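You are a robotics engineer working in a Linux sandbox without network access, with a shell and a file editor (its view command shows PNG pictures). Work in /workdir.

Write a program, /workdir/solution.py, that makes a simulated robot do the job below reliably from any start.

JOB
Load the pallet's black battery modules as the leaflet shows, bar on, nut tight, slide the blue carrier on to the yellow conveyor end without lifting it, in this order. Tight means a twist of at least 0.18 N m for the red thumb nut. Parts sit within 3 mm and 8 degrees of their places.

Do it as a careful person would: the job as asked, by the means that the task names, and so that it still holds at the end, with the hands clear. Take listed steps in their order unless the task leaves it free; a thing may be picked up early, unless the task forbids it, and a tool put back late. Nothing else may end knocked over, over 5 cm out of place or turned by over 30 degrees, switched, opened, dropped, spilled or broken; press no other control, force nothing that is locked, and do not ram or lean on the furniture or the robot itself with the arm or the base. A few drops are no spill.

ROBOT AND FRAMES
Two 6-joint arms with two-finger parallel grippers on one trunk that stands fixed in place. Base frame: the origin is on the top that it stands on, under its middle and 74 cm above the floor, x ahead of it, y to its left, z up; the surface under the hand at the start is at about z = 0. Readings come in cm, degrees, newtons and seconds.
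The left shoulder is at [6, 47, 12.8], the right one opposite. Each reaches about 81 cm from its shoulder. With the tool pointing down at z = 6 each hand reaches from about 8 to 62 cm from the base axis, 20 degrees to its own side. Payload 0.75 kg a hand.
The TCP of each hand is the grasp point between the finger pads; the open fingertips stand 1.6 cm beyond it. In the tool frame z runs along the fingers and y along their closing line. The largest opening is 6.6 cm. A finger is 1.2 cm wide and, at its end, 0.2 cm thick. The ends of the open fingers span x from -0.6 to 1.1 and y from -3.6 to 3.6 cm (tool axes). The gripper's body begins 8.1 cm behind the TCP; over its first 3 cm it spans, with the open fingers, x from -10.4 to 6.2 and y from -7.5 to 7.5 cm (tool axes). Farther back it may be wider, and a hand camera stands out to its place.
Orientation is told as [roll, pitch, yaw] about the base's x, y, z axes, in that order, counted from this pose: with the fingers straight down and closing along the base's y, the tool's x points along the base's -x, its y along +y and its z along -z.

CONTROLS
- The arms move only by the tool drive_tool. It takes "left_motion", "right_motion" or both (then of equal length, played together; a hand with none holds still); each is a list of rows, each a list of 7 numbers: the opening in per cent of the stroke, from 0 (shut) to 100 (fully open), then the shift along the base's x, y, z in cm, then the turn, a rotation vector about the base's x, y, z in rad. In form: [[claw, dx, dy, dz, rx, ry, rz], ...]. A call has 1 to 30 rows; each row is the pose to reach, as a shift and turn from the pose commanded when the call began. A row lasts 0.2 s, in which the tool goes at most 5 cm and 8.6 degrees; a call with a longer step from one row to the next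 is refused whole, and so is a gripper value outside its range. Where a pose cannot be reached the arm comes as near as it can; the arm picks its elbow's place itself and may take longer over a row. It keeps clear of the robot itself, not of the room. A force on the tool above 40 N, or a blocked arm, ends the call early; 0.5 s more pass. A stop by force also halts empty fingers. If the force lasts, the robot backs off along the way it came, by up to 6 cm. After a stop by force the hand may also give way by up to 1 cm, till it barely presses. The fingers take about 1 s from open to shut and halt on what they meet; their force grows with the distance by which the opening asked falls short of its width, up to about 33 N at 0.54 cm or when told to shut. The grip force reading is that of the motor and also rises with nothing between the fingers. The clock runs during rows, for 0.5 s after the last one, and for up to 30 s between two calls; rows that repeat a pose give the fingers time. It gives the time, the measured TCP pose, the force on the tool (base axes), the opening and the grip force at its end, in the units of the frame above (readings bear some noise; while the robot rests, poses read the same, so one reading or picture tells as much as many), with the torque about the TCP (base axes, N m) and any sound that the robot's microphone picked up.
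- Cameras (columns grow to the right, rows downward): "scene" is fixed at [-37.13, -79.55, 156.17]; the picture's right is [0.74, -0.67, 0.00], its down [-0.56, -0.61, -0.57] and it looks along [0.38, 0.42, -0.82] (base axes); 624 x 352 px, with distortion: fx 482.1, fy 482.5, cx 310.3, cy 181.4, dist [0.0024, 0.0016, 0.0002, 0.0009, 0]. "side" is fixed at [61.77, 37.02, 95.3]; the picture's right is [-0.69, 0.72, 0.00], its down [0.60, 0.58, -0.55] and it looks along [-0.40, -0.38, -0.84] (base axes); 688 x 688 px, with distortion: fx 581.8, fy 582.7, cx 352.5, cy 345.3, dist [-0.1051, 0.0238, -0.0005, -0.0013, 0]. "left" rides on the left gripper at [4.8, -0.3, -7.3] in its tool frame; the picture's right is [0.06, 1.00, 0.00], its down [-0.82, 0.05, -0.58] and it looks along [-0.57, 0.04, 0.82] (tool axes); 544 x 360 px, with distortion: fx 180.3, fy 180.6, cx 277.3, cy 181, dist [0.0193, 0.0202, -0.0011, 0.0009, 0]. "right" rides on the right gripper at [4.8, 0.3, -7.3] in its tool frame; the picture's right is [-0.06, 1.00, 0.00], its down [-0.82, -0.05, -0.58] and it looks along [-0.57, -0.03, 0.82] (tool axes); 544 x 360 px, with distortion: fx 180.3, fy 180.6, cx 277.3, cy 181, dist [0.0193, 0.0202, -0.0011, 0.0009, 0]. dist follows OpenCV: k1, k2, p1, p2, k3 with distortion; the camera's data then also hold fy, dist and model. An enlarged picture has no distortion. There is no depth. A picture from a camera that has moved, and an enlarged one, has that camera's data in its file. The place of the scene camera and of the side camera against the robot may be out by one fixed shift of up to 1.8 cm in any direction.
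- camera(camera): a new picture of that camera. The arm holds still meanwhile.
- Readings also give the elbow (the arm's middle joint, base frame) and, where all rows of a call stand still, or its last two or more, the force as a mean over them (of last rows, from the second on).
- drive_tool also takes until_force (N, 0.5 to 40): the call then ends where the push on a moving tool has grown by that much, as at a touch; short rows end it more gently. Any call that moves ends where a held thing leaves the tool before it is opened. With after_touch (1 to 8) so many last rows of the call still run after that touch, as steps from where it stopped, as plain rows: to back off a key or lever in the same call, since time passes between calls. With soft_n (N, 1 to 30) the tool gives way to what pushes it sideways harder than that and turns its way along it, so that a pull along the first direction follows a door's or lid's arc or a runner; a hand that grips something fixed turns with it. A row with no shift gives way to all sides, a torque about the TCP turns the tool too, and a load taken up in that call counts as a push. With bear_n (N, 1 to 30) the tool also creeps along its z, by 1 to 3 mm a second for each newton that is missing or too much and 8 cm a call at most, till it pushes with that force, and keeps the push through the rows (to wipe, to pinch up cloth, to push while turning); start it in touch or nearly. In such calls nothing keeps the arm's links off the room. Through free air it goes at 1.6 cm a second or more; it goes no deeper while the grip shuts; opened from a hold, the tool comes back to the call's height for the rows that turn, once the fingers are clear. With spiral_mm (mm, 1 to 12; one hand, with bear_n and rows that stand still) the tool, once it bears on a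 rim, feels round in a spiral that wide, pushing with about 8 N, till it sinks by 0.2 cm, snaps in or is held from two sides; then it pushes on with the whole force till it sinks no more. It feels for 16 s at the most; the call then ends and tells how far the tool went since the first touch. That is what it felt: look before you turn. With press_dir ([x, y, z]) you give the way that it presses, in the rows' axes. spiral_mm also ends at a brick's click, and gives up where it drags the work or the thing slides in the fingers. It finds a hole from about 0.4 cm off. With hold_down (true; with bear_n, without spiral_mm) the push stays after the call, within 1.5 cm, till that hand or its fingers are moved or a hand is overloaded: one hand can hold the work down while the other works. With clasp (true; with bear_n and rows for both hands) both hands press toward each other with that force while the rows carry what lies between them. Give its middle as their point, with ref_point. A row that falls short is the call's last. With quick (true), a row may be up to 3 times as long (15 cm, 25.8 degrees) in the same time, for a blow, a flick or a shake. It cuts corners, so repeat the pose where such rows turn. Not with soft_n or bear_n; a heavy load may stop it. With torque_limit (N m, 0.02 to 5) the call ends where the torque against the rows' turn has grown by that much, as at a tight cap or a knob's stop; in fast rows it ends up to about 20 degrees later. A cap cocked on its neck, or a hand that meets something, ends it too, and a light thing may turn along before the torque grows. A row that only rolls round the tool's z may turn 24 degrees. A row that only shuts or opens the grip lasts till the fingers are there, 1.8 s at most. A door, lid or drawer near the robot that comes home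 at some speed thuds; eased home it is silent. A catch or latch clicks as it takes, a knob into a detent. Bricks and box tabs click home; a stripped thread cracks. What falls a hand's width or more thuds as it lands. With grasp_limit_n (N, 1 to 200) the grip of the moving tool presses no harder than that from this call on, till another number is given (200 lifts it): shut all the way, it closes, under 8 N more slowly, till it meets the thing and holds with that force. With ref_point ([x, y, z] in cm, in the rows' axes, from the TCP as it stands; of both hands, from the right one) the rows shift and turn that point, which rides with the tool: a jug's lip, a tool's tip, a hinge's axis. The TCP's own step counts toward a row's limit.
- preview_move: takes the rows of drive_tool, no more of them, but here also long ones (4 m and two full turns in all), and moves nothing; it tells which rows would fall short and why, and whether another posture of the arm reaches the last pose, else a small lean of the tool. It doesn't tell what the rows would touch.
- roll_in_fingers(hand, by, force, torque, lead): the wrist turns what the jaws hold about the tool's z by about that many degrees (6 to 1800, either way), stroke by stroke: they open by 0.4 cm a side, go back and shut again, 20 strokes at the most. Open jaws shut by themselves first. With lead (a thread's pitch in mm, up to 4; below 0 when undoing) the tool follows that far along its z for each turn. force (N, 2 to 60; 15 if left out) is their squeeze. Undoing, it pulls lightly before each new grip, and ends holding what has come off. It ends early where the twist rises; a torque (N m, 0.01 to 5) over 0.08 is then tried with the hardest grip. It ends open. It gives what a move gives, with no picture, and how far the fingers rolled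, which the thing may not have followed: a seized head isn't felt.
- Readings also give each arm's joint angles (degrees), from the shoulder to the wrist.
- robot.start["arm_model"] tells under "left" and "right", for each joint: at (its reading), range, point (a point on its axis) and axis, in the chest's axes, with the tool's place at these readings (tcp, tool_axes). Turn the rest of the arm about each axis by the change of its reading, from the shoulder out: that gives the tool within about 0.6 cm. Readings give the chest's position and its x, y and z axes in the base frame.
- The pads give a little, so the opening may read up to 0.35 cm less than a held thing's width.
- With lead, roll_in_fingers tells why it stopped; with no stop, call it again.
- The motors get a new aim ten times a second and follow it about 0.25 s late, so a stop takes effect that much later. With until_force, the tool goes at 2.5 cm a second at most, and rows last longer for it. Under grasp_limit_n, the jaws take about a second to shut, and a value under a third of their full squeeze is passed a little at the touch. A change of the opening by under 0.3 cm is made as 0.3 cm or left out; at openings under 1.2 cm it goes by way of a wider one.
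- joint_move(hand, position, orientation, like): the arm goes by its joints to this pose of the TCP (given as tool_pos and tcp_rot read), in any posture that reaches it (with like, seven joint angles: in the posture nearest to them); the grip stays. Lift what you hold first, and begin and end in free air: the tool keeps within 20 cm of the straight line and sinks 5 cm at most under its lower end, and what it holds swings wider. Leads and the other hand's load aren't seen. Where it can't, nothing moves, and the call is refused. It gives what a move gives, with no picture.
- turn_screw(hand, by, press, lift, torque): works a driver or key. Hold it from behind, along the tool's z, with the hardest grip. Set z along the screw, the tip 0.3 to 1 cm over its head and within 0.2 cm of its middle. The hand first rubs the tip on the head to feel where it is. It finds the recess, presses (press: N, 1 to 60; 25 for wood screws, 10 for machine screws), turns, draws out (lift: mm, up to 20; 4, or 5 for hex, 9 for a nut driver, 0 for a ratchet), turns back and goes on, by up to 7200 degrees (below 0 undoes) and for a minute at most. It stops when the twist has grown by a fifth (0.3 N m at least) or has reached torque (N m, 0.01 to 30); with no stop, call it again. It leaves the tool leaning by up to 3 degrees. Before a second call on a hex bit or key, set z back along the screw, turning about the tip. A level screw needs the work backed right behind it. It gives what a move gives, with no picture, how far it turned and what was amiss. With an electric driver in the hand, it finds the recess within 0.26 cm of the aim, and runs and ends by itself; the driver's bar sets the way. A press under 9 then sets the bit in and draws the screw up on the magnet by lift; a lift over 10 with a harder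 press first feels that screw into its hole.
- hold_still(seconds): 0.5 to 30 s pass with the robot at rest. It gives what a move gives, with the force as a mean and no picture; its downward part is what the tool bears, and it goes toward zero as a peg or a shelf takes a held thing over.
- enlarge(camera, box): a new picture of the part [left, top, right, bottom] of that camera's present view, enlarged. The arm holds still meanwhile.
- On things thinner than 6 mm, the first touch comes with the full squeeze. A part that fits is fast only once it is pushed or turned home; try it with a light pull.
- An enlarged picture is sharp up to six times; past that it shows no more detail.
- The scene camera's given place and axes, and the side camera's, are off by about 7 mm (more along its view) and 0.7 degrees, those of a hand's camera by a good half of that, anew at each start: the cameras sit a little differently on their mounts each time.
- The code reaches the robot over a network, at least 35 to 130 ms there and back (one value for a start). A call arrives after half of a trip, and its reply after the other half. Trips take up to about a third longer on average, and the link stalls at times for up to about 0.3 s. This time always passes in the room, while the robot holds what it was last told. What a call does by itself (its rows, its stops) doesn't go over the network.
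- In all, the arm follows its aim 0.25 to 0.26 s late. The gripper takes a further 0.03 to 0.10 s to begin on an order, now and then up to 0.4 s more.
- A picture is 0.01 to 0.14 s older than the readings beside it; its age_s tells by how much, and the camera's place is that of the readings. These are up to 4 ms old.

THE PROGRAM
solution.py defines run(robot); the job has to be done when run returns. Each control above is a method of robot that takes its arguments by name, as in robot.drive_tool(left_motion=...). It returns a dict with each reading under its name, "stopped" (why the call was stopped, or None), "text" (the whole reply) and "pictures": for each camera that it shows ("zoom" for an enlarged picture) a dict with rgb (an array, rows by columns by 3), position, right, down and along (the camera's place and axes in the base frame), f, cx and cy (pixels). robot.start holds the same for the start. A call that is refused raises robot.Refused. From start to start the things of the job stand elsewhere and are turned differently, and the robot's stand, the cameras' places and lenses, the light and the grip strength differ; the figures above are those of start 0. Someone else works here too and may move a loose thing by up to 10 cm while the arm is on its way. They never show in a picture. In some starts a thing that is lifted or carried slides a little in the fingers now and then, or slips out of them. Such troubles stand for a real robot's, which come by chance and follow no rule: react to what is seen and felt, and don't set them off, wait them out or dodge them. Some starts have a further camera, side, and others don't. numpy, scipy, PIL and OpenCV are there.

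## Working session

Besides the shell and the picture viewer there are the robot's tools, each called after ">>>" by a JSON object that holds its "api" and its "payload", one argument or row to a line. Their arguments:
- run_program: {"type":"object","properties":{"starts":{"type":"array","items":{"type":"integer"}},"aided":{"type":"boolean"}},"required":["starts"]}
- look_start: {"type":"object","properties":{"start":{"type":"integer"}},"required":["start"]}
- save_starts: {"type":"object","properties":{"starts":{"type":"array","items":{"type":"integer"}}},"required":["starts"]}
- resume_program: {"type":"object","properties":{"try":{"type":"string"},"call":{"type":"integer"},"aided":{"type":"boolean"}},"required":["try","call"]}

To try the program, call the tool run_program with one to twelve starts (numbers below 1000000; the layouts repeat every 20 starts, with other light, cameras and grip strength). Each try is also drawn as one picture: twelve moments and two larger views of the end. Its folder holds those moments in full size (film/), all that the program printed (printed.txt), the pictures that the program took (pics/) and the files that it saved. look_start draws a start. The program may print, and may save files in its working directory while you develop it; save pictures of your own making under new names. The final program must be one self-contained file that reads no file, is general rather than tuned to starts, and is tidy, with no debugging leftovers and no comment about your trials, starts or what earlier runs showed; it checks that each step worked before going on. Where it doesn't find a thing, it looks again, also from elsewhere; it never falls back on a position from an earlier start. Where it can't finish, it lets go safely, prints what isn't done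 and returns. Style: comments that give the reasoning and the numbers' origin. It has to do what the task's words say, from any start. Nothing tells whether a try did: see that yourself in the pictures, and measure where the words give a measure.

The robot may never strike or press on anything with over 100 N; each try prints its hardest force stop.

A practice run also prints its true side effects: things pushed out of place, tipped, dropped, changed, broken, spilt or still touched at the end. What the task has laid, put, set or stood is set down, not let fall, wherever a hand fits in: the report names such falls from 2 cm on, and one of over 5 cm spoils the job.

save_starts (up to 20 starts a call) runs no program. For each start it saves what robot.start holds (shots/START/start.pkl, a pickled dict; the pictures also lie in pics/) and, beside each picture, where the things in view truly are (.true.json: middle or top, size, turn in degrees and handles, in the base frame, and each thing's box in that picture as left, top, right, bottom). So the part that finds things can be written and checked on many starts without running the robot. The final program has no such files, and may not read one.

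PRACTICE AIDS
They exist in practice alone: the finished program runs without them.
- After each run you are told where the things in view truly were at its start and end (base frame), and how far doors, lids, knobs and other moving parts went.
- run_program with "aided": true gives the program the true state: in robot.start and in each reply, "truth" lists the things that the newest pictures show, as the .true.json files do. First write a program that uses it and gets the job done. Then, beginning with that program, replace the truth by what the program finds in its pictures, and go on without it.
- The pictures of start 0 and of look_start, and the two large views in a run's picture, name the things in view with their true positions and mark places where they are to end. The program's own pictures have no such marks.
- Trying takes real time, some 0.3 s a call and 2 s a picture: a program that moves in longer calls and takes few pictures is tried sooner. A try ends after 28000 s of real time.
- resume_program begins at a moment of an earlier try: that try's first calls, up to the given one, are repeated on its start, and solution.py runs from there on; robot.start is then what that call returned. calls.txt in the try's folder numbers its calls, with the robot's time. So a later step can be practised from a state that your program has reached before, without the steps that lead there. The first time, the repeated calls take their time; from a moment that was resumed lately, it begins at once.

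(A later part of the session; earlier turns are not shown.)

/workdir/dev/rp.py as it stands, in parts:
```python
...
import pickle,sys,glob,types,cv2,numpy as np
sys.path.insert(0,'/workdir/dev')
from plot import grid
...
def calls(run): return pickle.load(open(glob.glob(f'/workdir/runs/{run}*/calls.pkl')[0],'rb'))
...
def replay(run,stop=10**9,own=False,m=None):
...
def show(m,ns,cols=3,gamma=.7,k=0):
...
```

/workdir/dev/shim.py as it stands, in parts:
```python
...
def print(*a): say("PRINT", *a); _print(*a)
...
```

View /workdir/runs/014_start46/film.png

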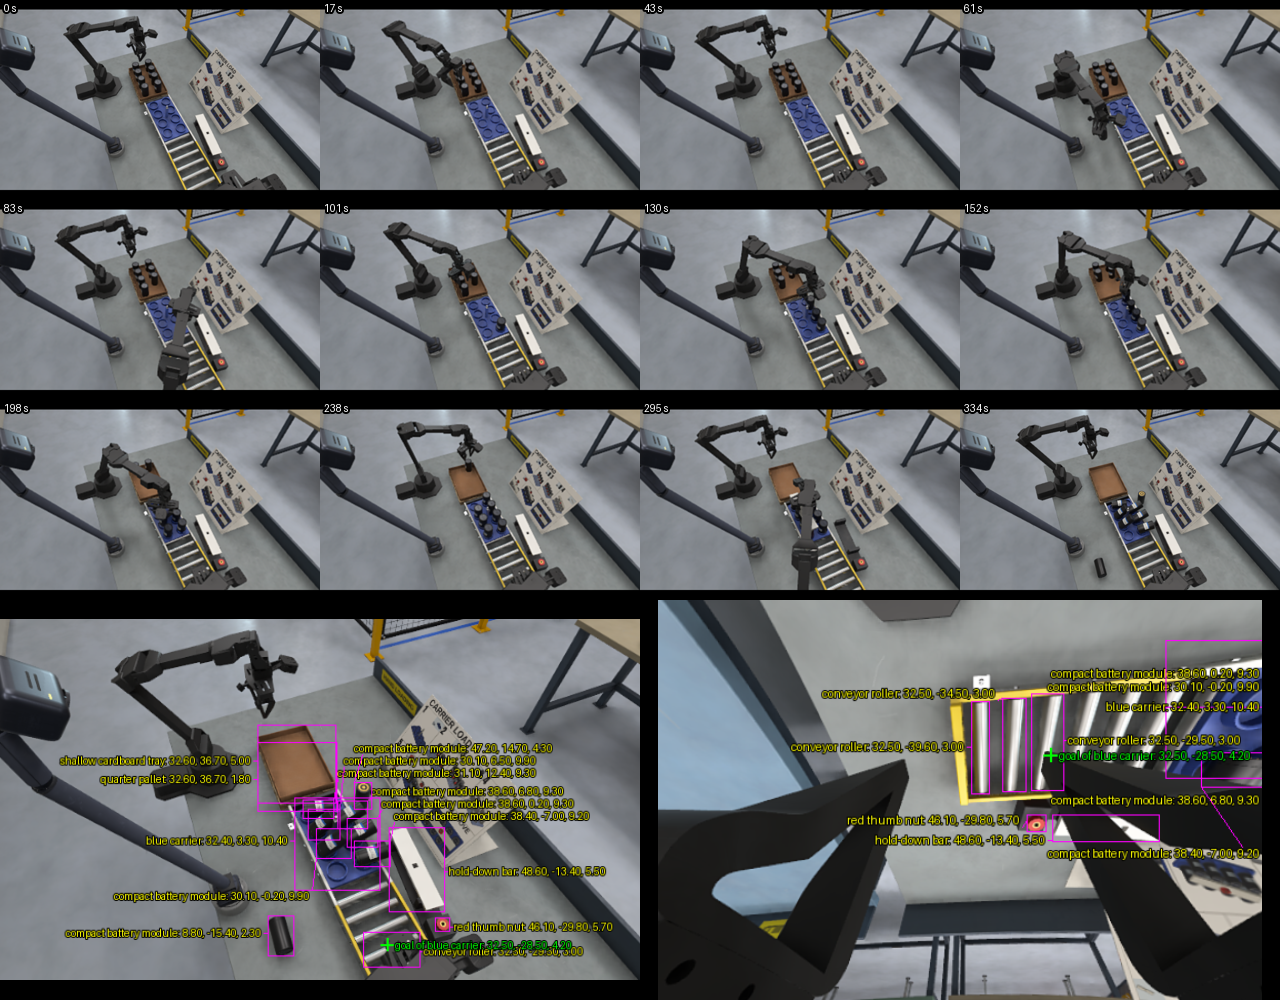

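```bash
cd /workdir && cat > dev/q6.py <<'EOF'
import sys; sys.path.insert(0,'/workdir/dev')
from rp import *
ims=[]
for run in sorted(glob.glob('/workdir/runs/014_start*')):
    run=run.split('/')[-1]
    if not glob.glob(f'/workdir/runs/{run}/calls.pkl'): continue
    for l in open(f'/workdir/runs/{run}/log.txt'):
        if 'see_held bar' in l or 'see_stud' in l: print(run[-2:],l.rstrip()[:230])
EOF
python3 dev/q6.py; cat > dev/q7.py <<'EOF'
import sys; sys.path.insert(0,'/workdir/dev')
from rp import *
m=replay(sys.argv[1],own=True,stop=max(map(int,sys.argv[2:]))+1)
show(m,[int(a) for a in sys.argv[2:]],cols=2)
EOF
python3 dev/q7.py 014_start46 191 197 199 207 >/dev/null
```

```text
40 [228] see_held bar 68/0.96 62/0.87 42/0.88 23/0.32 68/0.96 62/0.87 43/0.90 [22.54 -7.65 19.06] h-0.1 t0.2 inhand [0.24 0.01 0.08] d[-0.04 -0.03 -0.01] [-0.4 -0.1 -0. ] | err [-0.06 -0.15  0.06] trueyaw 0 tilt 0
40 [228] see_stud 37/0.58 24/0.38 23/0.36 21/0.33 8/0.12 True [ 27.45 -10.39   7.05] h-0.4 t0.0| err [-0.05 -0.19 -0.05] trueyaw 0 tilt 0
40 [232] see_held bar 48/0.72 44/0.66 27/0.40 27/0.40 48/0.72 44/0.66 40/0.57 35/0.51 None | err [-0.06 -0.27  0.  ] trueyaw 0 tilt 1
40 [245] see_stud 53/0.83 23/0.36 15/0.23 19/0.30 25/0.39 True [ 27.47 -10.3    7.05] h-0.4 t0.0| err [-0.03 -0.1  -0.05] trueyaw 0 tilt 0
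42 [271] see_held bar 59/0.84 59/0.84 37/0.77 22/0.31 56/0.82 58/0.84 37/0.77 [ 27.69 -12.87  19.36] h-0.9 t0.6 inhand [0.34 0.09 0.04] d[ 0.03  0.13 -0.07] [-0.3 -0.4  0.1] | err [ 0.48 -0.27  0.06] trueyaw 0 tilt 1
42 [271] see_stud 22/0.34 27/0.42 20/0.31 17/0.27 19/0.30 False [ 33.11 -15.44   7.05] h-0.7 t0.0| err [ 0.61 -0.14 -0.05] trueyaw 0 tilt 0
42 [273] see_held bar 73/1.00 66/0.90 45/0.94 26/0.35 73/1.00 66/0.90 45/0.94 [ 28.08 -11.01  19.04] h-0.6 t0.6 inhand [0.35 0.09 0.04] d[ 0.01  0.   -0.01] [0.3 0.4 0.1] | err [ 0.58 -0.22  0.04] trueyaw 0 tilt 1
42 [273] see_stud 25/0.39 26/0.41 17/0.27 13/0.20 12/0.19 True [ 33.07 -15.54   7.05] h-0.7 t0.0| err [ 0.57 -0.24 -0.05] trueyaw 0 tilt 0
42 [277] see_held bar 47/0.70 42/0.63 26/0.39 46/0.69 42/0.63 46/0.61 42/0.56 19/0.23 None | err [ 0.42 -0.35 -0.04] trueyaw 0 tilt 2
42 [279] see_held bar 58/0.83 49/0.69 18/0.27 58/0.83 49/0.69 33/0.46 29/0.41 24/0.33 None | err [ 0.52 -0.25  0.03] trueyaw 0 tilt 4
42 [279] see_stud 23/0.36 24/0.38 19/0.30 20/0.31 15/0.23 False [ 33.07 -15.54   7.05] h-0.7 t0.0| err [ 0.57 -0.54 -0.05] trueyaw 0 tilt 0
42 [281] see_held bar 60/0.81 62/0.84 43/0.90 29/0.40 37/0.51 70/0.93 54/0.72 33/0.69 [ 28.05 -11.    19.38] h-0.1 t2.7 inhand [ 0.38  0.11 -0.16] d[ 0.02  0.01 -0.2 ] [-2.3  1.5 -0.9] | err [ 0.53 -0.32  0.28] trueyaw 0 tilt 4
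42 [281] see_stud 32/0.50 16/0.25 20/0.31 14/0.22 10/0.16 True [ 33.06 -15.3    7.05] h-0.7 t0.0| err [ 0.56 -0.3  -0.05] trueyaw 0 tilt 0
42 [287] see_held bar 43/0.64 43/0.64 28/0.42 26/0.39 51/0.81 48/0.76 40/0.83 [ 32.97 -15.39  15.33] h-0.1 t4.4 inhand [ 0.49  0.11 -0.32] d[ 0.12  0.01 -0.16] [-2.1 -3.8 -0.5] | err [ 0.36 -0.36  0.33] trueyaw -1 tilt 1
42 [300] see_stud 39/0.61 12/0.19 14/0.22 12/0.19 True [ 33.09 -15.27   7.05] h-0.7 t0.0| err [ 0.59 -0.27 -0.05] trueyaw 0 tilt 0
44 [260] see_held bar 64/0.90 63/0.89 41/0.85 23/0.33 64/0.90 62/0.87 41/0.85 [ 26.97 -12.4   19.42] h0.2 t1.3 inhand [ 0.44 -0.04  0.03] d[ 0.18  0.02 -0.04] [-1.1 -0.4 -0.1] | err [-0.44  0.    0.02] trueyaw 0 tilt 0
44 [260] see_stud 37/0.58 29/0.45 25/0.39 20/0.31 11/0.17 True [ 32.08 -15.01   7.05] h0.2 t0.0| err [-0.42  0.09 -0.05] trueyaw 0 tilt 0
44 [264] see_held bar 52/0.78 54/0.81 35/0.73 30/0.45 29/0.43 52/0.78 54/0.81 35/0.73 [ 32.04 -15.    15.09] h-0.2 t0.2 inhand [ 0.47 -0.03  0.  ] d[ 0.03  0.   -0.03] [-0.5  0.3  0.1] | err [-0.46  0.    0.09] trueyaw 0 tilt 1
44 [277] see_stud 56/0.88 24/0.38 23/0.36 22/0.34 18/0.28 True [ 32.1  -14.95   7.05] h0.2 t0.0| err [-0.4   0.05 -0.05] trueyaw 0 tilt 0
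45 [259] see_held bar 59/0.86 56/0.81 36/0.75 33/0.47 33/0.47 34/0.49 37/0.54 [ 27.07 -12.87  19.13] h-0.7 t1.2 inhand [0.01 0.05 0.09] d[-0.23  0.04 -0.02] [-0.7 -0.7 -0.1] | err [-0.33 -0.56  0.03] trueyaw 0 tilt 0
45 [259] see_stud 34/0.53 24/0.38 23/0.36 15/0.23 14/0.22 True [ 32.12 -15.68   7.05] h-0.5 t0.0| err [-0.38 -0.58 -0.05] trueyaw 0 tilt 0
45 [263] see_held bar 47/0.70 44/0.66 34/0.50 31/0.46 45/0.67 42/0.63 47/0.66 42/0.60 None | err [-0.45 -0.69  0.04] trueyaw 0 tilt 1
45 [277] see_stud 45/0.70 18/0.28 17/0.27 11/0.17 11/0.17 True [ 32.15 -15.57   7.05] h-0.5 t0.0| err [-0.35 -0.57 -0.05] trueyaw 0 tilt 0
46 [197] see_held bar 53/0.71 52/0.70 24/0.50 43/0.58 42/0.57 55/0.76 51/0.70 42/0.54 [26.83  6.59 19.07] h2.6 t7.0 inhand [ 0.   -0.09  0.51] d[-0.11 -0.12  0.21] [ 0.8 -6.9 -2.6] | err [-0.26  0.25 -0.13] trueyaw 0 tilt 0
46 [197] see_stud 22/0.34 29/0.45 14/0.22 12/0.19 20/0.31 False [32.13  3.96  7.05] h0.4 t0.0| err [-0.37  0.16 -0.05] trueyaw 0 tilt 0
46 [199] see_held bar 77/0.89 71/0.81 33/0.69 40/0.45 38/0.44 72/0.85 63/0.74 26/0.54 [25.9   5.82 15.66] h-2.3 t3.3 inhand [ 0.22 -0.01  0.27] d[ 0.22  0.08 -0.24] [2.6 0.8 2.3] | err [-0.39 -0.01  0.06] trueyaw -3 tilt 4
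46 [199] see_stud 29/0.45 31/0.48 11/0.17 12/0.39 8/0.32 True [32.27  3.9   7.05] h0.4 t0.0| err [-0.23  0.1  -0.05] trueyaw 0 tilt 0
46 [207] see_held bar 56/0.80 52/0.73 37/0.77 41/0.58 39/0.55 36/0.51 35/0.50 [ 48.17 -13.21  18.59] h-8.5 t3.9 inhand [ 0.28 -0.06  0.74] d[ 0.06 -0.05  0.47] [-2.7 -3.   0.5] | err [-0.25  0.12  0.19] trueyaw -8 tilt 4
48 [256] see_held bar 66/0.93 56/0.78 36/0.75 22/0.31 66/0.93 56/0.78 36/0.75 [ 27.13 -12.64  19.27] h-0.6 t0.6 inhand [0.37 0.02 0.07] d[ 0.1   0.07 -0.03] [-0.3  0.1  0. ] | err [-0.37 -0.24  0.07] trueyaw 0 tilt 1
48 [256] see_stud 21/0.33 20/0.31 21/0.33 17/0.27 4/0.06 False [ 32.14 -15.4    7.05] h-0.4 t0.0| err [-0.36 -0.2  -0.05] trueyaw 0 tilt 0
48 [258] see_held bar 74/1.00 67/0.91 45/0.94 26/0.35 73/0.99 67/0.91 45/0.94 [ 26.94 -11.03  19.28] h-0.1 t0.4 inhand [0.38 0.03 0.05] d[ 0.01  0.   -0.02] [ 0.2 -0.1 -0. ] | err [-0.36 -0.23  0.08] trueyaw 0 tilt 0
48 [258] see_stud 24/0.38 21/0.33 15/0.23 24/0.38 20/0.31 False [ 32.14 -15.4    7.05] h-0.4 t0.0| err [-0.36 -0.2  -0.05] trueyaw 0 tilt 0
48 [260] see_held bar 67/0.97 59/0.86 43/0.90 19/0.28 67/0.97 59/0.86 42/0.88 [ 26.81 -14.95  19.09] h-0.2 t0.1 inhand [0.37 0.03 0.06] d[-0.01  0.    0.01] [-0.2  0.   0. ] | err [-0.39 -0.25  0.09] trueyaw 0 tilt 0
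48 [260] see_stud 21/0.33 19/0.30 7/0.11 16/0.34 8/0.12 False [ 32.14 -15.4    7.05] h-0.4 t0.0| err [-0.36 -0.2  -0.05] trueyaw 0 tilt 0
48 [262] see_held bar 65/0.94 62/0.90 43/0.90 28/0.44 41/0.61 65/0.94 62/0.90 44/0.92 [ 47.91 -42.47  19.14] h-3.2 t0.8 inhand [0.38 0.03 0.05] d[ 0. -0. -0.] [-0.6  0.5  0.2] | err [-0.79 -0.37  0.04] trueyaw -3 tilt 0
48 [276] see_held bar 62/0.87 55/0.77 36/0.75 21/0.30 61/0.86 53/0.75 36/0.75 [ 27.24 -12.91  19.14] h-0.5 t0.4 inhand [0.37 0.03 0.01] d[ 0.11  0.04 -0.04] [-0.5  0.2 -0.1] | err [-0.37 -0.21  0.04] trueyaw 0 tilt 1
48 [276] see_stud 21/0.33 18/0.28 20/0.31 23/0.36 6/0.09 False [ 32.14 -15.4    7.05] h-0.4 t0.0| err [-0.36 -0.2  -0.05] trueyaw 0 tilt 0
48 [278] see_held bar 74/0.99 69/0.92 47/0.98 26/0.35 74/0.99 69/0.92 47/0.98 [ 26.93 -10.99  19.21] h0.0 t0.2 inhand [0.38 0.03 0.01] d[ 0.    0.   -0.01] [ 0.3 -0.1  0. ] | err [-0.36 -0.19  0.11] trueyaw 0 tilt 1
48 [278] see_stud 23/0.36 15/0.23 18/0.28 23/0.36 13/0.20 False [ 32.14 -15.4    7.05] h-0.4 t0.0| err [-0.36 -0.2  -0.05] trueyaw 0 tilt 0
48 [280] see_held bar 60/0.90 54/0.81 42/0.88 19/0.28 60/0.90 54/0.81 42/0.88 [ 26.81 -14.78  19.1 ] h-0.3 t0.8 inhand [ 0.38  0.03 -0.01] d[ 0.01  0.   -0.02] [-0.5 -0.7 -0.3] | err [-0.39 -0.27  0.1 ] trueyaw 0 tilt 0
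48 [280] see_stud 22/0.34 16/0.25 19/0.30 8/0.12 8/0.12 False [ 32.14 -15.4    7.05] h-0.4 t0.0| err [-0.36 -0.2  -0.05] trueyaw 0 tilt 0
48 [282] see_held bar 65/0.94 59/0.86 41/0.85 20/0.29 65/0.94 61/0.88 41/0.85 [ 48.31 -42.19  18.96] h-3.3 t1.2 inhand [0.37 0.02 0.02] d[-0.01 -0.01  0.03] [0.1 1.  0.4] | err [-0.79 -0.4   0.06] trueyaw -3 tilt 1
48 [298] see_held bar 69/0.97 60/0.83 40/0.83 22/0.31 69/0.97 59/0.82 41/0.85 [ 27.05 -12.86  19.03] h-0.4 t0.4 inhand [0.39 0.03 0.16] d[ 0.06 -0.03 -0.03] [-0.3 -0.  -0.1] | err [-0.35 -0.26  0.03] trueyaw 0 tilt 1
48 [298] see_stud 22/0.34 18/0.28 18/0.28 18/0.28 6/0.09 False [ 32.13 -15.42   7.05] h-0.4 t0.0| err [-0.37 -0.22 -0.05] trueyaw 0 tilt 0
48 [300] see_held bar 74/1.00 72/0.97 48/1.00 26/0.35 74/1.00 72/0.97 48/1.00 [ 27.04 -10.93  19.41] h-0.3 t0.3 inhand [0.39 0.03 0.16] d[ 0.    0.   -0.01] [ 0. -0. -0.] | err [-0.36 -0.23  0.11] trueyaw 0 tilt 1
48 [300] see_stud 24/0.38 22/0.34 17/0.27 13/0.20 14/0.22 False [ 32.13 -15.42   7.05] h-0.4 t0.0| err [-0.37 -0.22 -0.05] trueyaw 0 tilt 0
48 [302] see_held bar 61/0.90 58/0.85 41/0.85 20/0.29 61/0.90 58/0.85 41/0.85 [ 26.88 -14.97  19.19] h-0.4 t0.3 inhand [0.38 0.03 0.17] d[-0.01 -0.    0.02] [ 0.  -0.2 -0. ] | err [-0.42 -0.18  0.09] trueyaw 0 tilt 0
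48 [302] see_stud 18/0.28 17/0.27 21/0.33 11/0.17 18/0.40 False [ 32.13 -15.42   7.05] h-0.4 t0.0| err [-0.37 -0.22 -0.05] trueyaw 0 tilt 0
48 [304] see_held bar 66/0.96 62/0.90 43/0.90 25/0.39 66/0.96 62/0.90 43/0.90 [ 48.12 -42.14  18.98] h-3.2 t0.9 inhand [0.39 0.03 0.16] d[ 0.01 -0.   -0.01] [-0.6  0.5  0.2] | err [-0.79 -0.34  0.08] trueyaw -3 tilt 0
48 [317] see_held bar 67/0.93 60/0.83 42/0.88 23/0.32 67/0.93 61/0.85 41/0.85 [ 27.34 -12.85  19.23] h-0.3 t0.6 inhand [0.4  0.03 0.2 ] d[ 0.1  -0.05 -0.02] [-0.4  0.1 -0.1] | err [-0.36 -0.25  0.13] trueyaw 0 tilt 1
48 [317] see_stud 21/0.33 16/0.25 18/0.28 12/0.19 10/0.16 False [ 32.15 -15.41   7.05] h-0.4 t0.0| err [-0.35 -0.21 -0.05] trueyaw 0 tilt 0
48 [319] see_held bar 76/1.00 73/0.96 48/1.00 26/0.35 76/1.00 73/0.96 48/1.00 [ 27.04 -10.87  19.21] h-0.3 t0.4 inhand [0.4  0.03 0.2 ] d[0. 0. 0.] [ 0.4 -0.  -0. ] | err [-0.36 -0.27  0.11] trueyaw 0 tilt 0
48 [319] see_stud 24/0.38 17/0.27 20/0.31 17/0.27 20/0.31 False [ 32.15 -15.41   7.05] h-0.4 t0.0| err [-0.35 -0.21 -0.05] trueyaw 0 tilt 0
48 [321] see_held bar 61/0.88 57/0.83 37/0.77 19/0.28 61/0.88 56/0.81 37/0.77 [ 26.7  -14.93  18.98] h-0.3 t0.2 inhand [0.39 0.03 0.21] d[-0.01 -0.    0.01] [-0.3 -0.1 -0. ] | err [-0.4  -0.23  0.08] trueyaw 0 tilt 0
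48 [321] see_stud 24/0.38 12/0.19 19/0.30 12/0.19 6/0.09 False [ 32.15 -15.41   7.05] h-0.4 t0.0| err [-0.35 -0.21 -0.05] trueyaw 0 tilt 0
48 [323] see_held bar 60/0.87 54/0.78 36/0.75 41/0.60 41/0.60 60/0.87 54/0.78 36/0.75 [ 48.18 -42.21  19.27] h-3.3 t0.7 inhand [0.4  0.02 0.2 ] d[ 0.01 -0.   -0.01] [-0.4  0.5  0.2] | err [-0.72 -0.41  0.07] trueyaw -3 tilt 0
48 [336] see_held bar 66/0.94 57/0.81 40/0.83 21/0.30 66/0.94 58/0.83 40/0.83 [ 27.23 -13.    19.28] h-0.4 t0.7 inhand [0.38 0.03 0.2 ] d[ 0.07 -0.03 -0.06] [-0.5  0.  -0. ] | err [-0.38 -0.21  0.08] trueyaw 0 tilt 1
48 [336] see_stud 22/0.34 18/0.28 12/0.19 17/0.27 12/0.19 False [ 32.15 -15.4    7.05] h-0.4 t0.0| err [-0.35 -0.2  -0.05] trueyaw 0 tilt 0
48 [338] see_held bar 75/1.00 70/0.93 47/0.98 39/0.53 35/0.47 75/1.00 70/0.93 47/0.98 [ 26.89 -10.75  19.25] h-0.3 t0.3 inhand [0.38 0.03 0.19] d[ 0.  0. -0.] [ 0.3  0.  -0. ] | err [-0.31 -0.25  0.05] trueyaw 0 tilt 1
48 [338] see_stud 28/0.44 13/0.20 22/0.34 19/0.30 19/0.30 True [ 32.23 -15.42   7.05] h-0.4 t0.0| err [-0.27 -0.22 -0.05] trueyaw 0 tilt 0
48 [343] see_held bar 44/0.65 42/0.62 33/0.49 31/0.46 44/0.65 42/0.62 42/0.60 41/0.59 None | err [-0.44 -0.3   0.09] trueyaw 0 tilt 0
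48 [356] see_stud 39/0.61 12/0.19 13/0.20 12/0.19 7/0.11 True [ 32.17 -15.34   7.05] h-0.4 t0.0| err [-0.33 -0.24 -0.05] trueyaw 0 tilt 0
48 [365] see_stud 46/0.72 12/0.19 12/0.19 11/0.17 10/0.16 True [ 32.17 -15.28   7.05] h-0.4 t0.0| err [-0.33 -0.28 -0.05] trueyaw 0 tilt 0
50 [215] see_held bar 61/0.86 51/0.72 35/0.73 45/0.62 45/0.62 61/0.86 52/0.73 34/0.71 [26.9   5.81 18.94] h-0.3 t0.4 inhand [-0.22 -0.11 -0.05] d[-0.15 -0.06 -0.02] [-0.2 -0.4  0. ] | err [-0.4  -0.09  0.04] trueyaw 0 tilt 0
50 [215] see_stud 27/0.42 24/0.38 22/0.34 18/0.28 6/0.09 True [32.12  3.08  7.05] h-0.2 t0.0| err [-0.38 -0.12 -0.05] trueyaw 0 tilt 0
50 [221] see_held bar 42/0.61 41/0.59 38/0.54 37/0.53 46/0.68 45/0.65 39/0.53 32/0.43 None | err [-0.48 -0.13  0.05] trueyaw 0 tilt 1
50 [249] see_stud 48/0.75 19/0.30 18/0.28 16/0.25 14/0.22 True [32.06  3.04  7.05] h-0.2 t0.0| err [-0.44 -0.16 -0.05] trueyaw 0 tilt 0
```

View /workdir/v/a.png

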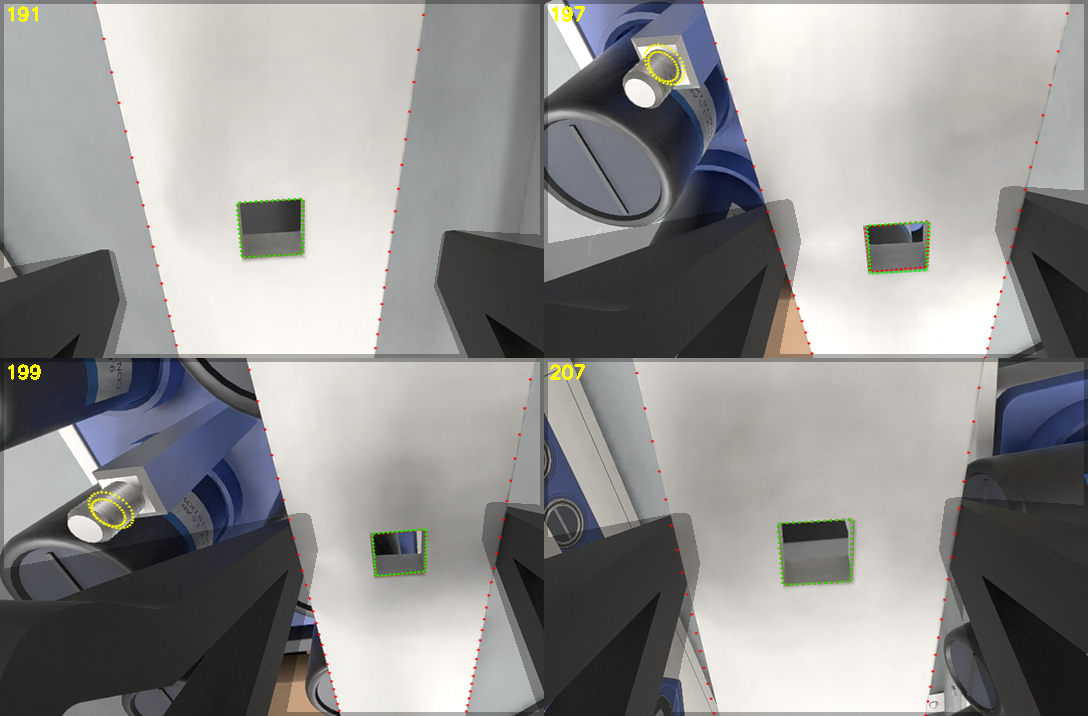

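```bash
cd /workdir && awk -F'[][]' '$2>=266 && $2<=292' runs/014_start42/log.txt | cut -c1-220; echo; tail -48 runs/014_start50/log.txt | cut -c1-200
```

```text
        [29.08 17.55 12.49] h-25.0 t0.0| err [ 1.08 -0.25 -0.11] trueyaw -25 tilt 0
        [28.14 24.23 12.56] h42.0 t0.0| err [ 1.14 -0.17 -0.04] trueyaw 43 tilt 0
        [29.11 17.5  12.51] h-25.0 t0.0| err [ 1.11 -0.3  -0.09] trueyaw -25 tilt 0
        [29.04 17.56 12.62] h-25.0 t0.0| err [ 1.04 -0.24  0.02] trueyaw -25 tilt 0
        [29.02 17.48 12.75] h-25.0 t0.0| err [ 1.02 -0.32  0.15] trueyaw -25 tilt 0
        [29.04 17.48 12.74] h-25.0 t0.0| err [ 1.04 -0.32  0.14] trueyaw -25 tilt 0
        [28.08 24.15 12.81] h44.0 t0.0| err [ 1.08 -0.25  0.21] trueyaw 43 tilt 0
        [28.16 24.15 12.74] h43.0 t0.0| err [ 1.16 -0.25  0.14] trueyaw 43 tilt 0
[266] move r t=438 to [ 49.99 -36.04   6.06] h82.1 t0.0 err [-0.03  0.16 -0.05] 0.5deg F[-2.9 -0.1 -1.5] w5.9
[267] move r t=439 to [ 49.99 -36.04   6.06] h82.1 t0.0 err [ 0.04  0.11 -0.04] 0.2deg F[2.8 1.  0.8] w5.9
[268] move r t=441 to [ 49.99 -36.04   6.06] h82.1 t0.0 err [-0.04  0.02 -0.09] 0.1deg F[ 4.4  2.2 -1.5] w5.9
[269] grip r 4.1 -> 4.92 f27.1
[270] move r t=446 to [ 27.91 -12.63  19.4 ] h89.3 t0.1 err [-0.   -0.09  0.  ] 0.5deg F[-3.1 -4.7 -3.8] w4.92
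[271] see_held bar 59/0.84 59/0.84 37/0.77 22/0.31 56/0.82 58/0.84 37/0.77 [ 27.69 -12.87  19.36] h-0.9 t0.6 inhand [0.34 0.09 0.04] d[ 0.03  0.13 -0.07] [-0.3 -0.4  0.1] | err [ 0.48 -0.27  0.06] trueyaw 0 tilt 1
[271] see_stud 22/0.34 27/0.42 20/0.31 17/0.27 19/0.30 False [ 33.11 -15.44   7.05] h-0.7 t0.0| err [ 0.61 -0.14 -0.05] trueyaw 0 tilt 0
[272] move r t=448 to [ 28.06 -10.6   19.33] h89.4 t0.5 err [ 0.21 -0.23 -0.24] 0.3deg F[-2.7 -5.2 -3.9] w4.92
[273] see_held bar 73/1.00 66/0.90 45/0.94 26/0.35 73/1.00 66/0.90 45/0.94 [ 28.08 -11.01  19.04] h-0.6 t0.6 inhand [0.35 0.09 0.04] d[ 0.01  0.   -0.01] [0.3 0.4 0.1] | err [ 0.58 -0.22  0.04] trueyaw 0 tilt 1
[273] see_stud 25/0.39 26/0.41 17/0.27 13/0.20 12/0.19 True [ 33.07 -15.54   7.05] h-0.7 t0.0| err [ 0.57 -0.24 -0.05] trueyaw 0 tilt 0
[274] move r t=451 to [ 33.17 -15.19  19.02] h89.5 t0.1 err [ 0.07 -0.14 -0.12] 0.3deg F[3.8 5.1 0.1] w4.92
[275] move r t=452 to [ 33.17 -15.19  18.22] h89.5 t0.1 err [-0.02  0.06  0.17] 0.2deg F[0.7 0.9 1.6] w4.92
[276] move r t=454 to [ 33.17 -15.19  14.76] h89.5 t0.1 err [-0.06  0.35  1.16] 1.8deg F[ 1.8  1.2 20.7] w4.95
[277] see_held bar 47/0.70 42/0.63 26/0.39 46/0.69 42/0.63 46/0.61 42/0.56 19/0.23 None | err [ 0.42 -0.35 -0.04] trueyaw 0 tilt 2
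[278] move r t=457 to [ 28.   -12.69  19.32] h89.5 t0.1 err [ 0.01 -0.16 -0.23] 0.2deg F[ 2.8  4.6 -0.4] w4.92
[279] see_held bar 58/0.83 49/0.69 18/0.27 58/0.83 49/0.69 33/0.46 29/0.41 24/0.33 None | err [ 0.52 -0.25  0.03] trueyaw 0 tilt 4
[279] see_stud 23/0.36 24/0.38 19/0.30 20/0.31 15/0.23 False [ 33.07 -15.54   7.05] h-0.7 t0.0| err [ 0.57 -0.54 -0.05] trueyaw 0 tilt 0
[280] move r t=459 to [ 28.02 -10.69  19.32] h89.5 t0.1 err [ 0.21 -0.12 -0.11] 0.3deg F[-3.2 -4.8 -3.1] w4.92
[281] see_held bar 60/0.81 62/0.84 43/0.90 29/0.40 37/0.51 70/0.93 54/0.72 33/0.69 [ 28.05 -11.    19.38] h-0.1 t2.7 inhand [ 0.38  0.11 -0.16] d[ 0.02  0.01 -0.2 ] [-2.3  1.5 -0.9] | err [ 0.53 -0.32  0.28] trueyaw 0 ti
[281] see_stud 32/0.50 16/0.25 20/0.31 14/0.22 10/0.16 True [ 33.06 -15.3    7.05] h-0.7 t0.0| err [ 0.56 -0.3  -0.05] trueyaw 0 tilt 0
[282] move r t=462 to [ 33.18 -14.93  18.84] h88.6 t2.6 err [ 0.2  -0.11  0.15] 0.3deg F[3.9 5.4 0.1] w4.92
[283] move r t=463 to [ 33.18 -14.93  18.04] h88.6 t2.6 err [-0.19  0.05  0.1 ] 0.3deg F[4.8 3.8 0.6] w4.92
[284] move r t=464 to [ 33.18 -14.93  18.04] h88.6 t2.6 err [-0.2   0.13 -0.02] 0.2deg F[-3.6 -4.2 -4.2] w4.92
[285] move r t=466 to [ 33.18 -14.93  18.04] h88.6 t2.6 err [-0.02  0.01 -0.01] 0.2deg F[-4.4 -3.9 -3.6] w4.92
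[286] move r t=468 to [ 33.18 -14.93  14.58] h88.6 t2.6 err [ 0.03 -0.13  0.44] 0.1deg F[ 0.1 -2.1 14.8] w4.95
[287] see_held bar 43/0.64 43/0.64 28/0.42 26/0.39 51/0.81 48/0.76 40/0.83 [ 32.97 -15.39  15.33] h-0.1 t4.4 inhand [ 0.49  0.11 -0.32] d[ 0.12  0.01 -0.16] [-2.1 -3.8 -0.5] | err [ 0.36 -0.36  0.33] trueyaw -1 tilt 1
[288] move r t=469 to [ 33.11 -14.9   15.03] h88.6 t2.7 err [ 0.1  -0.16 -0.02] 0.1deg F[ 0.  -1.7  8.5] w4.92
[289] grip r 5.9 -> 5.92 f0.0
[290] move r t=474 to [ 33.23 -15.09  17.82] h88.5 t2.8 err [ 0.03 -0.   -0.29] 0.8deg F[ 0.4  0.2 -2. ] w5.92
[291] move r t=477 to [ 36.91 -38.7   32.  ] h15.0 t15.0 err [-0.16 -0.12 -0.07] 0.2deg F[-0.8 -0.5 -1.5] w5.92

[338] PRINT The nut is down on the bar, and tight with 0.28 N m.
[339] move l t=538 to [31.85  2.86 20.87] h-73.3 t1.0 err [0.11 0.01 0.5 ] 1.3deg F[-4.3  6.9 -3. ] w3.84
[340] roll -14 t=539 wrist -0 F[-1.2  3.6 -0.9] T-0.07 w3.84
[341] move l t=540 to [32.01  2.86 21.34] h-57.9 t0.7 err [-0.02 -0.02  0.  ] 1.1deg F[-2.7  4.5 -3.6] w3.84
[342] renew_command l unsure False slack [ 0.01  0.62 -0.2   0.09  0.03 -0.16]
[343] move l t=545 to [24.99 40.98 27.  ] h-0.0 t0.0 err [0.11 0.06 0.01] 0.3deg F[ 2.1 -1.5  2. ] w3.84
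[344] move r t=547 to [ 30.35 -31.03  29.94] h-0.2 t0.0 err [ 0.03 -0.38 -0.45] 0.7deg F[-2.8 -1.5 -3.6] w6.6
[345] find_end  [ 31.93 -29.01   7.05] h-0.2 t0.0
[346] move r t=550 to [22.88 -1.48 32.35] h-0.2 t24.0 err [ 0.04 -0.75 -0.68] 0.5deg F[-1.1 -7.2 -4.9] w6.6
[347] follow_nut 72/1.00 72/1.00 14/0.78 10/0.56 [31.77  3.06  7.05] h-0.2 t0.0| err [-0.63 -0.04 -0.05] trueyaw 0 tilt 0
[348] move r t=555 to [31.74 -3.54 17.73] h89.8 t0.0 err [ 0.03 -0.64 -0.51] 0.8deg F[4.  7.2 1.8] w6.6
[349] move r t=556 to [31.74 -3.54 15.73] h89.8 t0.0 err [ 0.04  0.1  -0.16] 0.3deg F[-0.4 -3.1  0.3] w6.6
[350] grip r 4.1 -> 4.96 f20.1
[352] move r t=566 to [ 31.86 -34.39  15.34] h89.8 t0.1 err [-0.32  0.06  0.32] 1.4deg F[-6.7  4.4  7.8] w4.96
[353] move r t=569 to [ 31.85 -36.19  15.34] h89.8 t0.1 err [-0.3   1.03  0.34] 2.5deg F[ 1.2 16.4  8.1] w4.96
[354] grip r 6.6 -> 6.35 f0.0
[355] move r t=573 to [ 31.73 -35.54  18.55] h90.4 t2.1 err [ 0.12 -0.68 -0.15] 0.3deg F[-0.6  0.6 -2.6] w6.6
[356] move r t=577 to [ 31.88 -28.75  29.94] h-0.2 t0.0 err [ 0.13 -0.49 -0.41] 0.4deg F[-3.5 -2.6 -2.6] w6.6
[357] follow_nut 72/1.00 72/1.00 12/0.27 [ 31.66 -28.63   7.05] h-0.2 t0.0| err [-0.94 -0.03 -0.05] trueyaw 0 tilt 0
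[358] move r t=581 to [ 31.64 -35.23  17.73] h89.8 t0.0 err [ 0.08 -0.54 -0.42] 0.5deg F[0.7 0.6 2.3] w6.6
[359] move r t=583 to [ 31.64 -35.23  15.73] h89.8 t0.0 err [0.05 0.05 0.01] 0.5deg F[0.7 1.2 2.5] w6.6
[360] grip r 4.1 -> 4.96 f20.1
[361] move r t=586 to [ 31.88 -34.51  15.44] h90.0 t0.4 err [-0.22 -0.15  0.18] 0.5deg F[-14.8  -6.4   1.8] w4.96
[362] move r t=588 to [ 31.88 -36.31  15.44] h90.0 t0.4 err [-0.29  1.06  0.2 ] 2.7deg F[ 4.3 19.2  6.1] w4.96
[363] grip r 6.6 -> 6.29 f0.1
[364] move r t=592 to [ 31.74 -35.55  18.59] h90.7 t2.0 err [-0.04 -0.67 -0.14] 0.3deg F[ 0.4  0.1 -2.4] w6.6
[365] move r t=596 to [ 31.87 -28.7   29.94] h-0.2 t0.0 err [ 0.18 -0.51 -0.42] 0.3deg F[-3.  -2.6 -3.5] w6.6
[366] follow_nut 72/1.00 72/1.00 11/0.27 [ 31.67 -28.64   7.05] h-0.2 t0.0| err [-0.93 -0.04 -0.05] trueyaw 0 tilt 0
[367] move r t=600 to [ 31.64 -35.24  17.73] h89.8 t0.0 err [ 0.15 -0.54 -0.59] 0.8deg F[0.9 0.4 2.3] w6.6
[368] move r t=602 to [ 31.64 -35.24  15.73] h89.8 t0.0 err [-0.03  0.    0.08] 0.3deg F[1.  1.1 2.3] w6.6
[369] grip r 4.1 -> 4.96 f20.2
[370] move r t=605 to [ 31.87 -34.65  15.57] h89.6 t0.3 err [-0.21 -0.04  0.17] 0.2deg F[-13.9  -6.3   2. ] w4.96
[371] move r t=608 to [ 31.86 -36.45  15.57] h89.6 t0.3 err [-0.28  1.05  0.2 ] 2.9deg F[ 3.9 17.2  4.3] w4.96
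[372] grip r 6.6 -> 6.6 f0.1
[373] move r t=611 to [ 31.94 -36.99  18.8 ] h89.7 t0.4 err [ 0.08 -0.7  -0.06] 0.3deg F[-0.9  1.1 -2.3] w6.6
[374] move r t=615 to [ 31.86 -28.67  29.94] h-0.2 t0.0 err [ 0.22 -0.44 -0.5 ] 0.7deg F[-4.2 -2.9 -2.1] w6.6
[375] follow_nut 72/1.00 72/1.00 15/0.28 [ 31.72 -28.62   7.05] h-0.2 t0.0| err [-0.88 -0.02 -0.05] trueyaw 0 tilt 0
[376] move r t=619 to [ 31.69 -35.22  17.73] h89.8 t0.0 err [ 0.14 -0.57 -0.31] 1.1deg F[-0.4  0.3  2.2] w6.6
[377] move r t=621 to [ 31.69 -35.22  15.73] h89.8 t0.0 err [-0.04  0.04 -0.09] 0.2deg F[0.7 0.5 2.1] w6.6
[378] grip r 4.1 -> 4.96 f20.4
[379] move r t=624 to [ 31.85 -34.53  15.4 ] h89.7 t0.2 err [-0.16 -0.26  0.17] 0.5deg F[-14.4  -6.5   3.3] w4.96
[380] move r t=626 to [ 31.84 -36.33  15.4 ] h89.7 t0.2 err [-0.23  1.1   0.21] 2.8deg F[ 4.4 19.3  3.5] w4.96
[381] grip r 6.6 -> 6.29 f0.1
[382] move r t=630 to [ 31.7  -35.58  18.52] h90.6 t2.9 err [-0.16 -0.48 -0.2 ] 0.5deg F[ 0.5  0.2 -2.8] w6.6
[382] PRINT Stopped: the carrier doesn't stay at the stop. Not done: sliding the carrier.
[383] grip l 4.7 -> 4.74 f0.0
[384] grip r 6.6 -> 6.6 f0.0
[385] move r t=636 to [ 24.99 -41.02  27.  ] h-0.0 t0.0 err [-0.01 -0.76 -0.16] 0.8deg F[-0.3  0.1 -2.7] w6.6
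```

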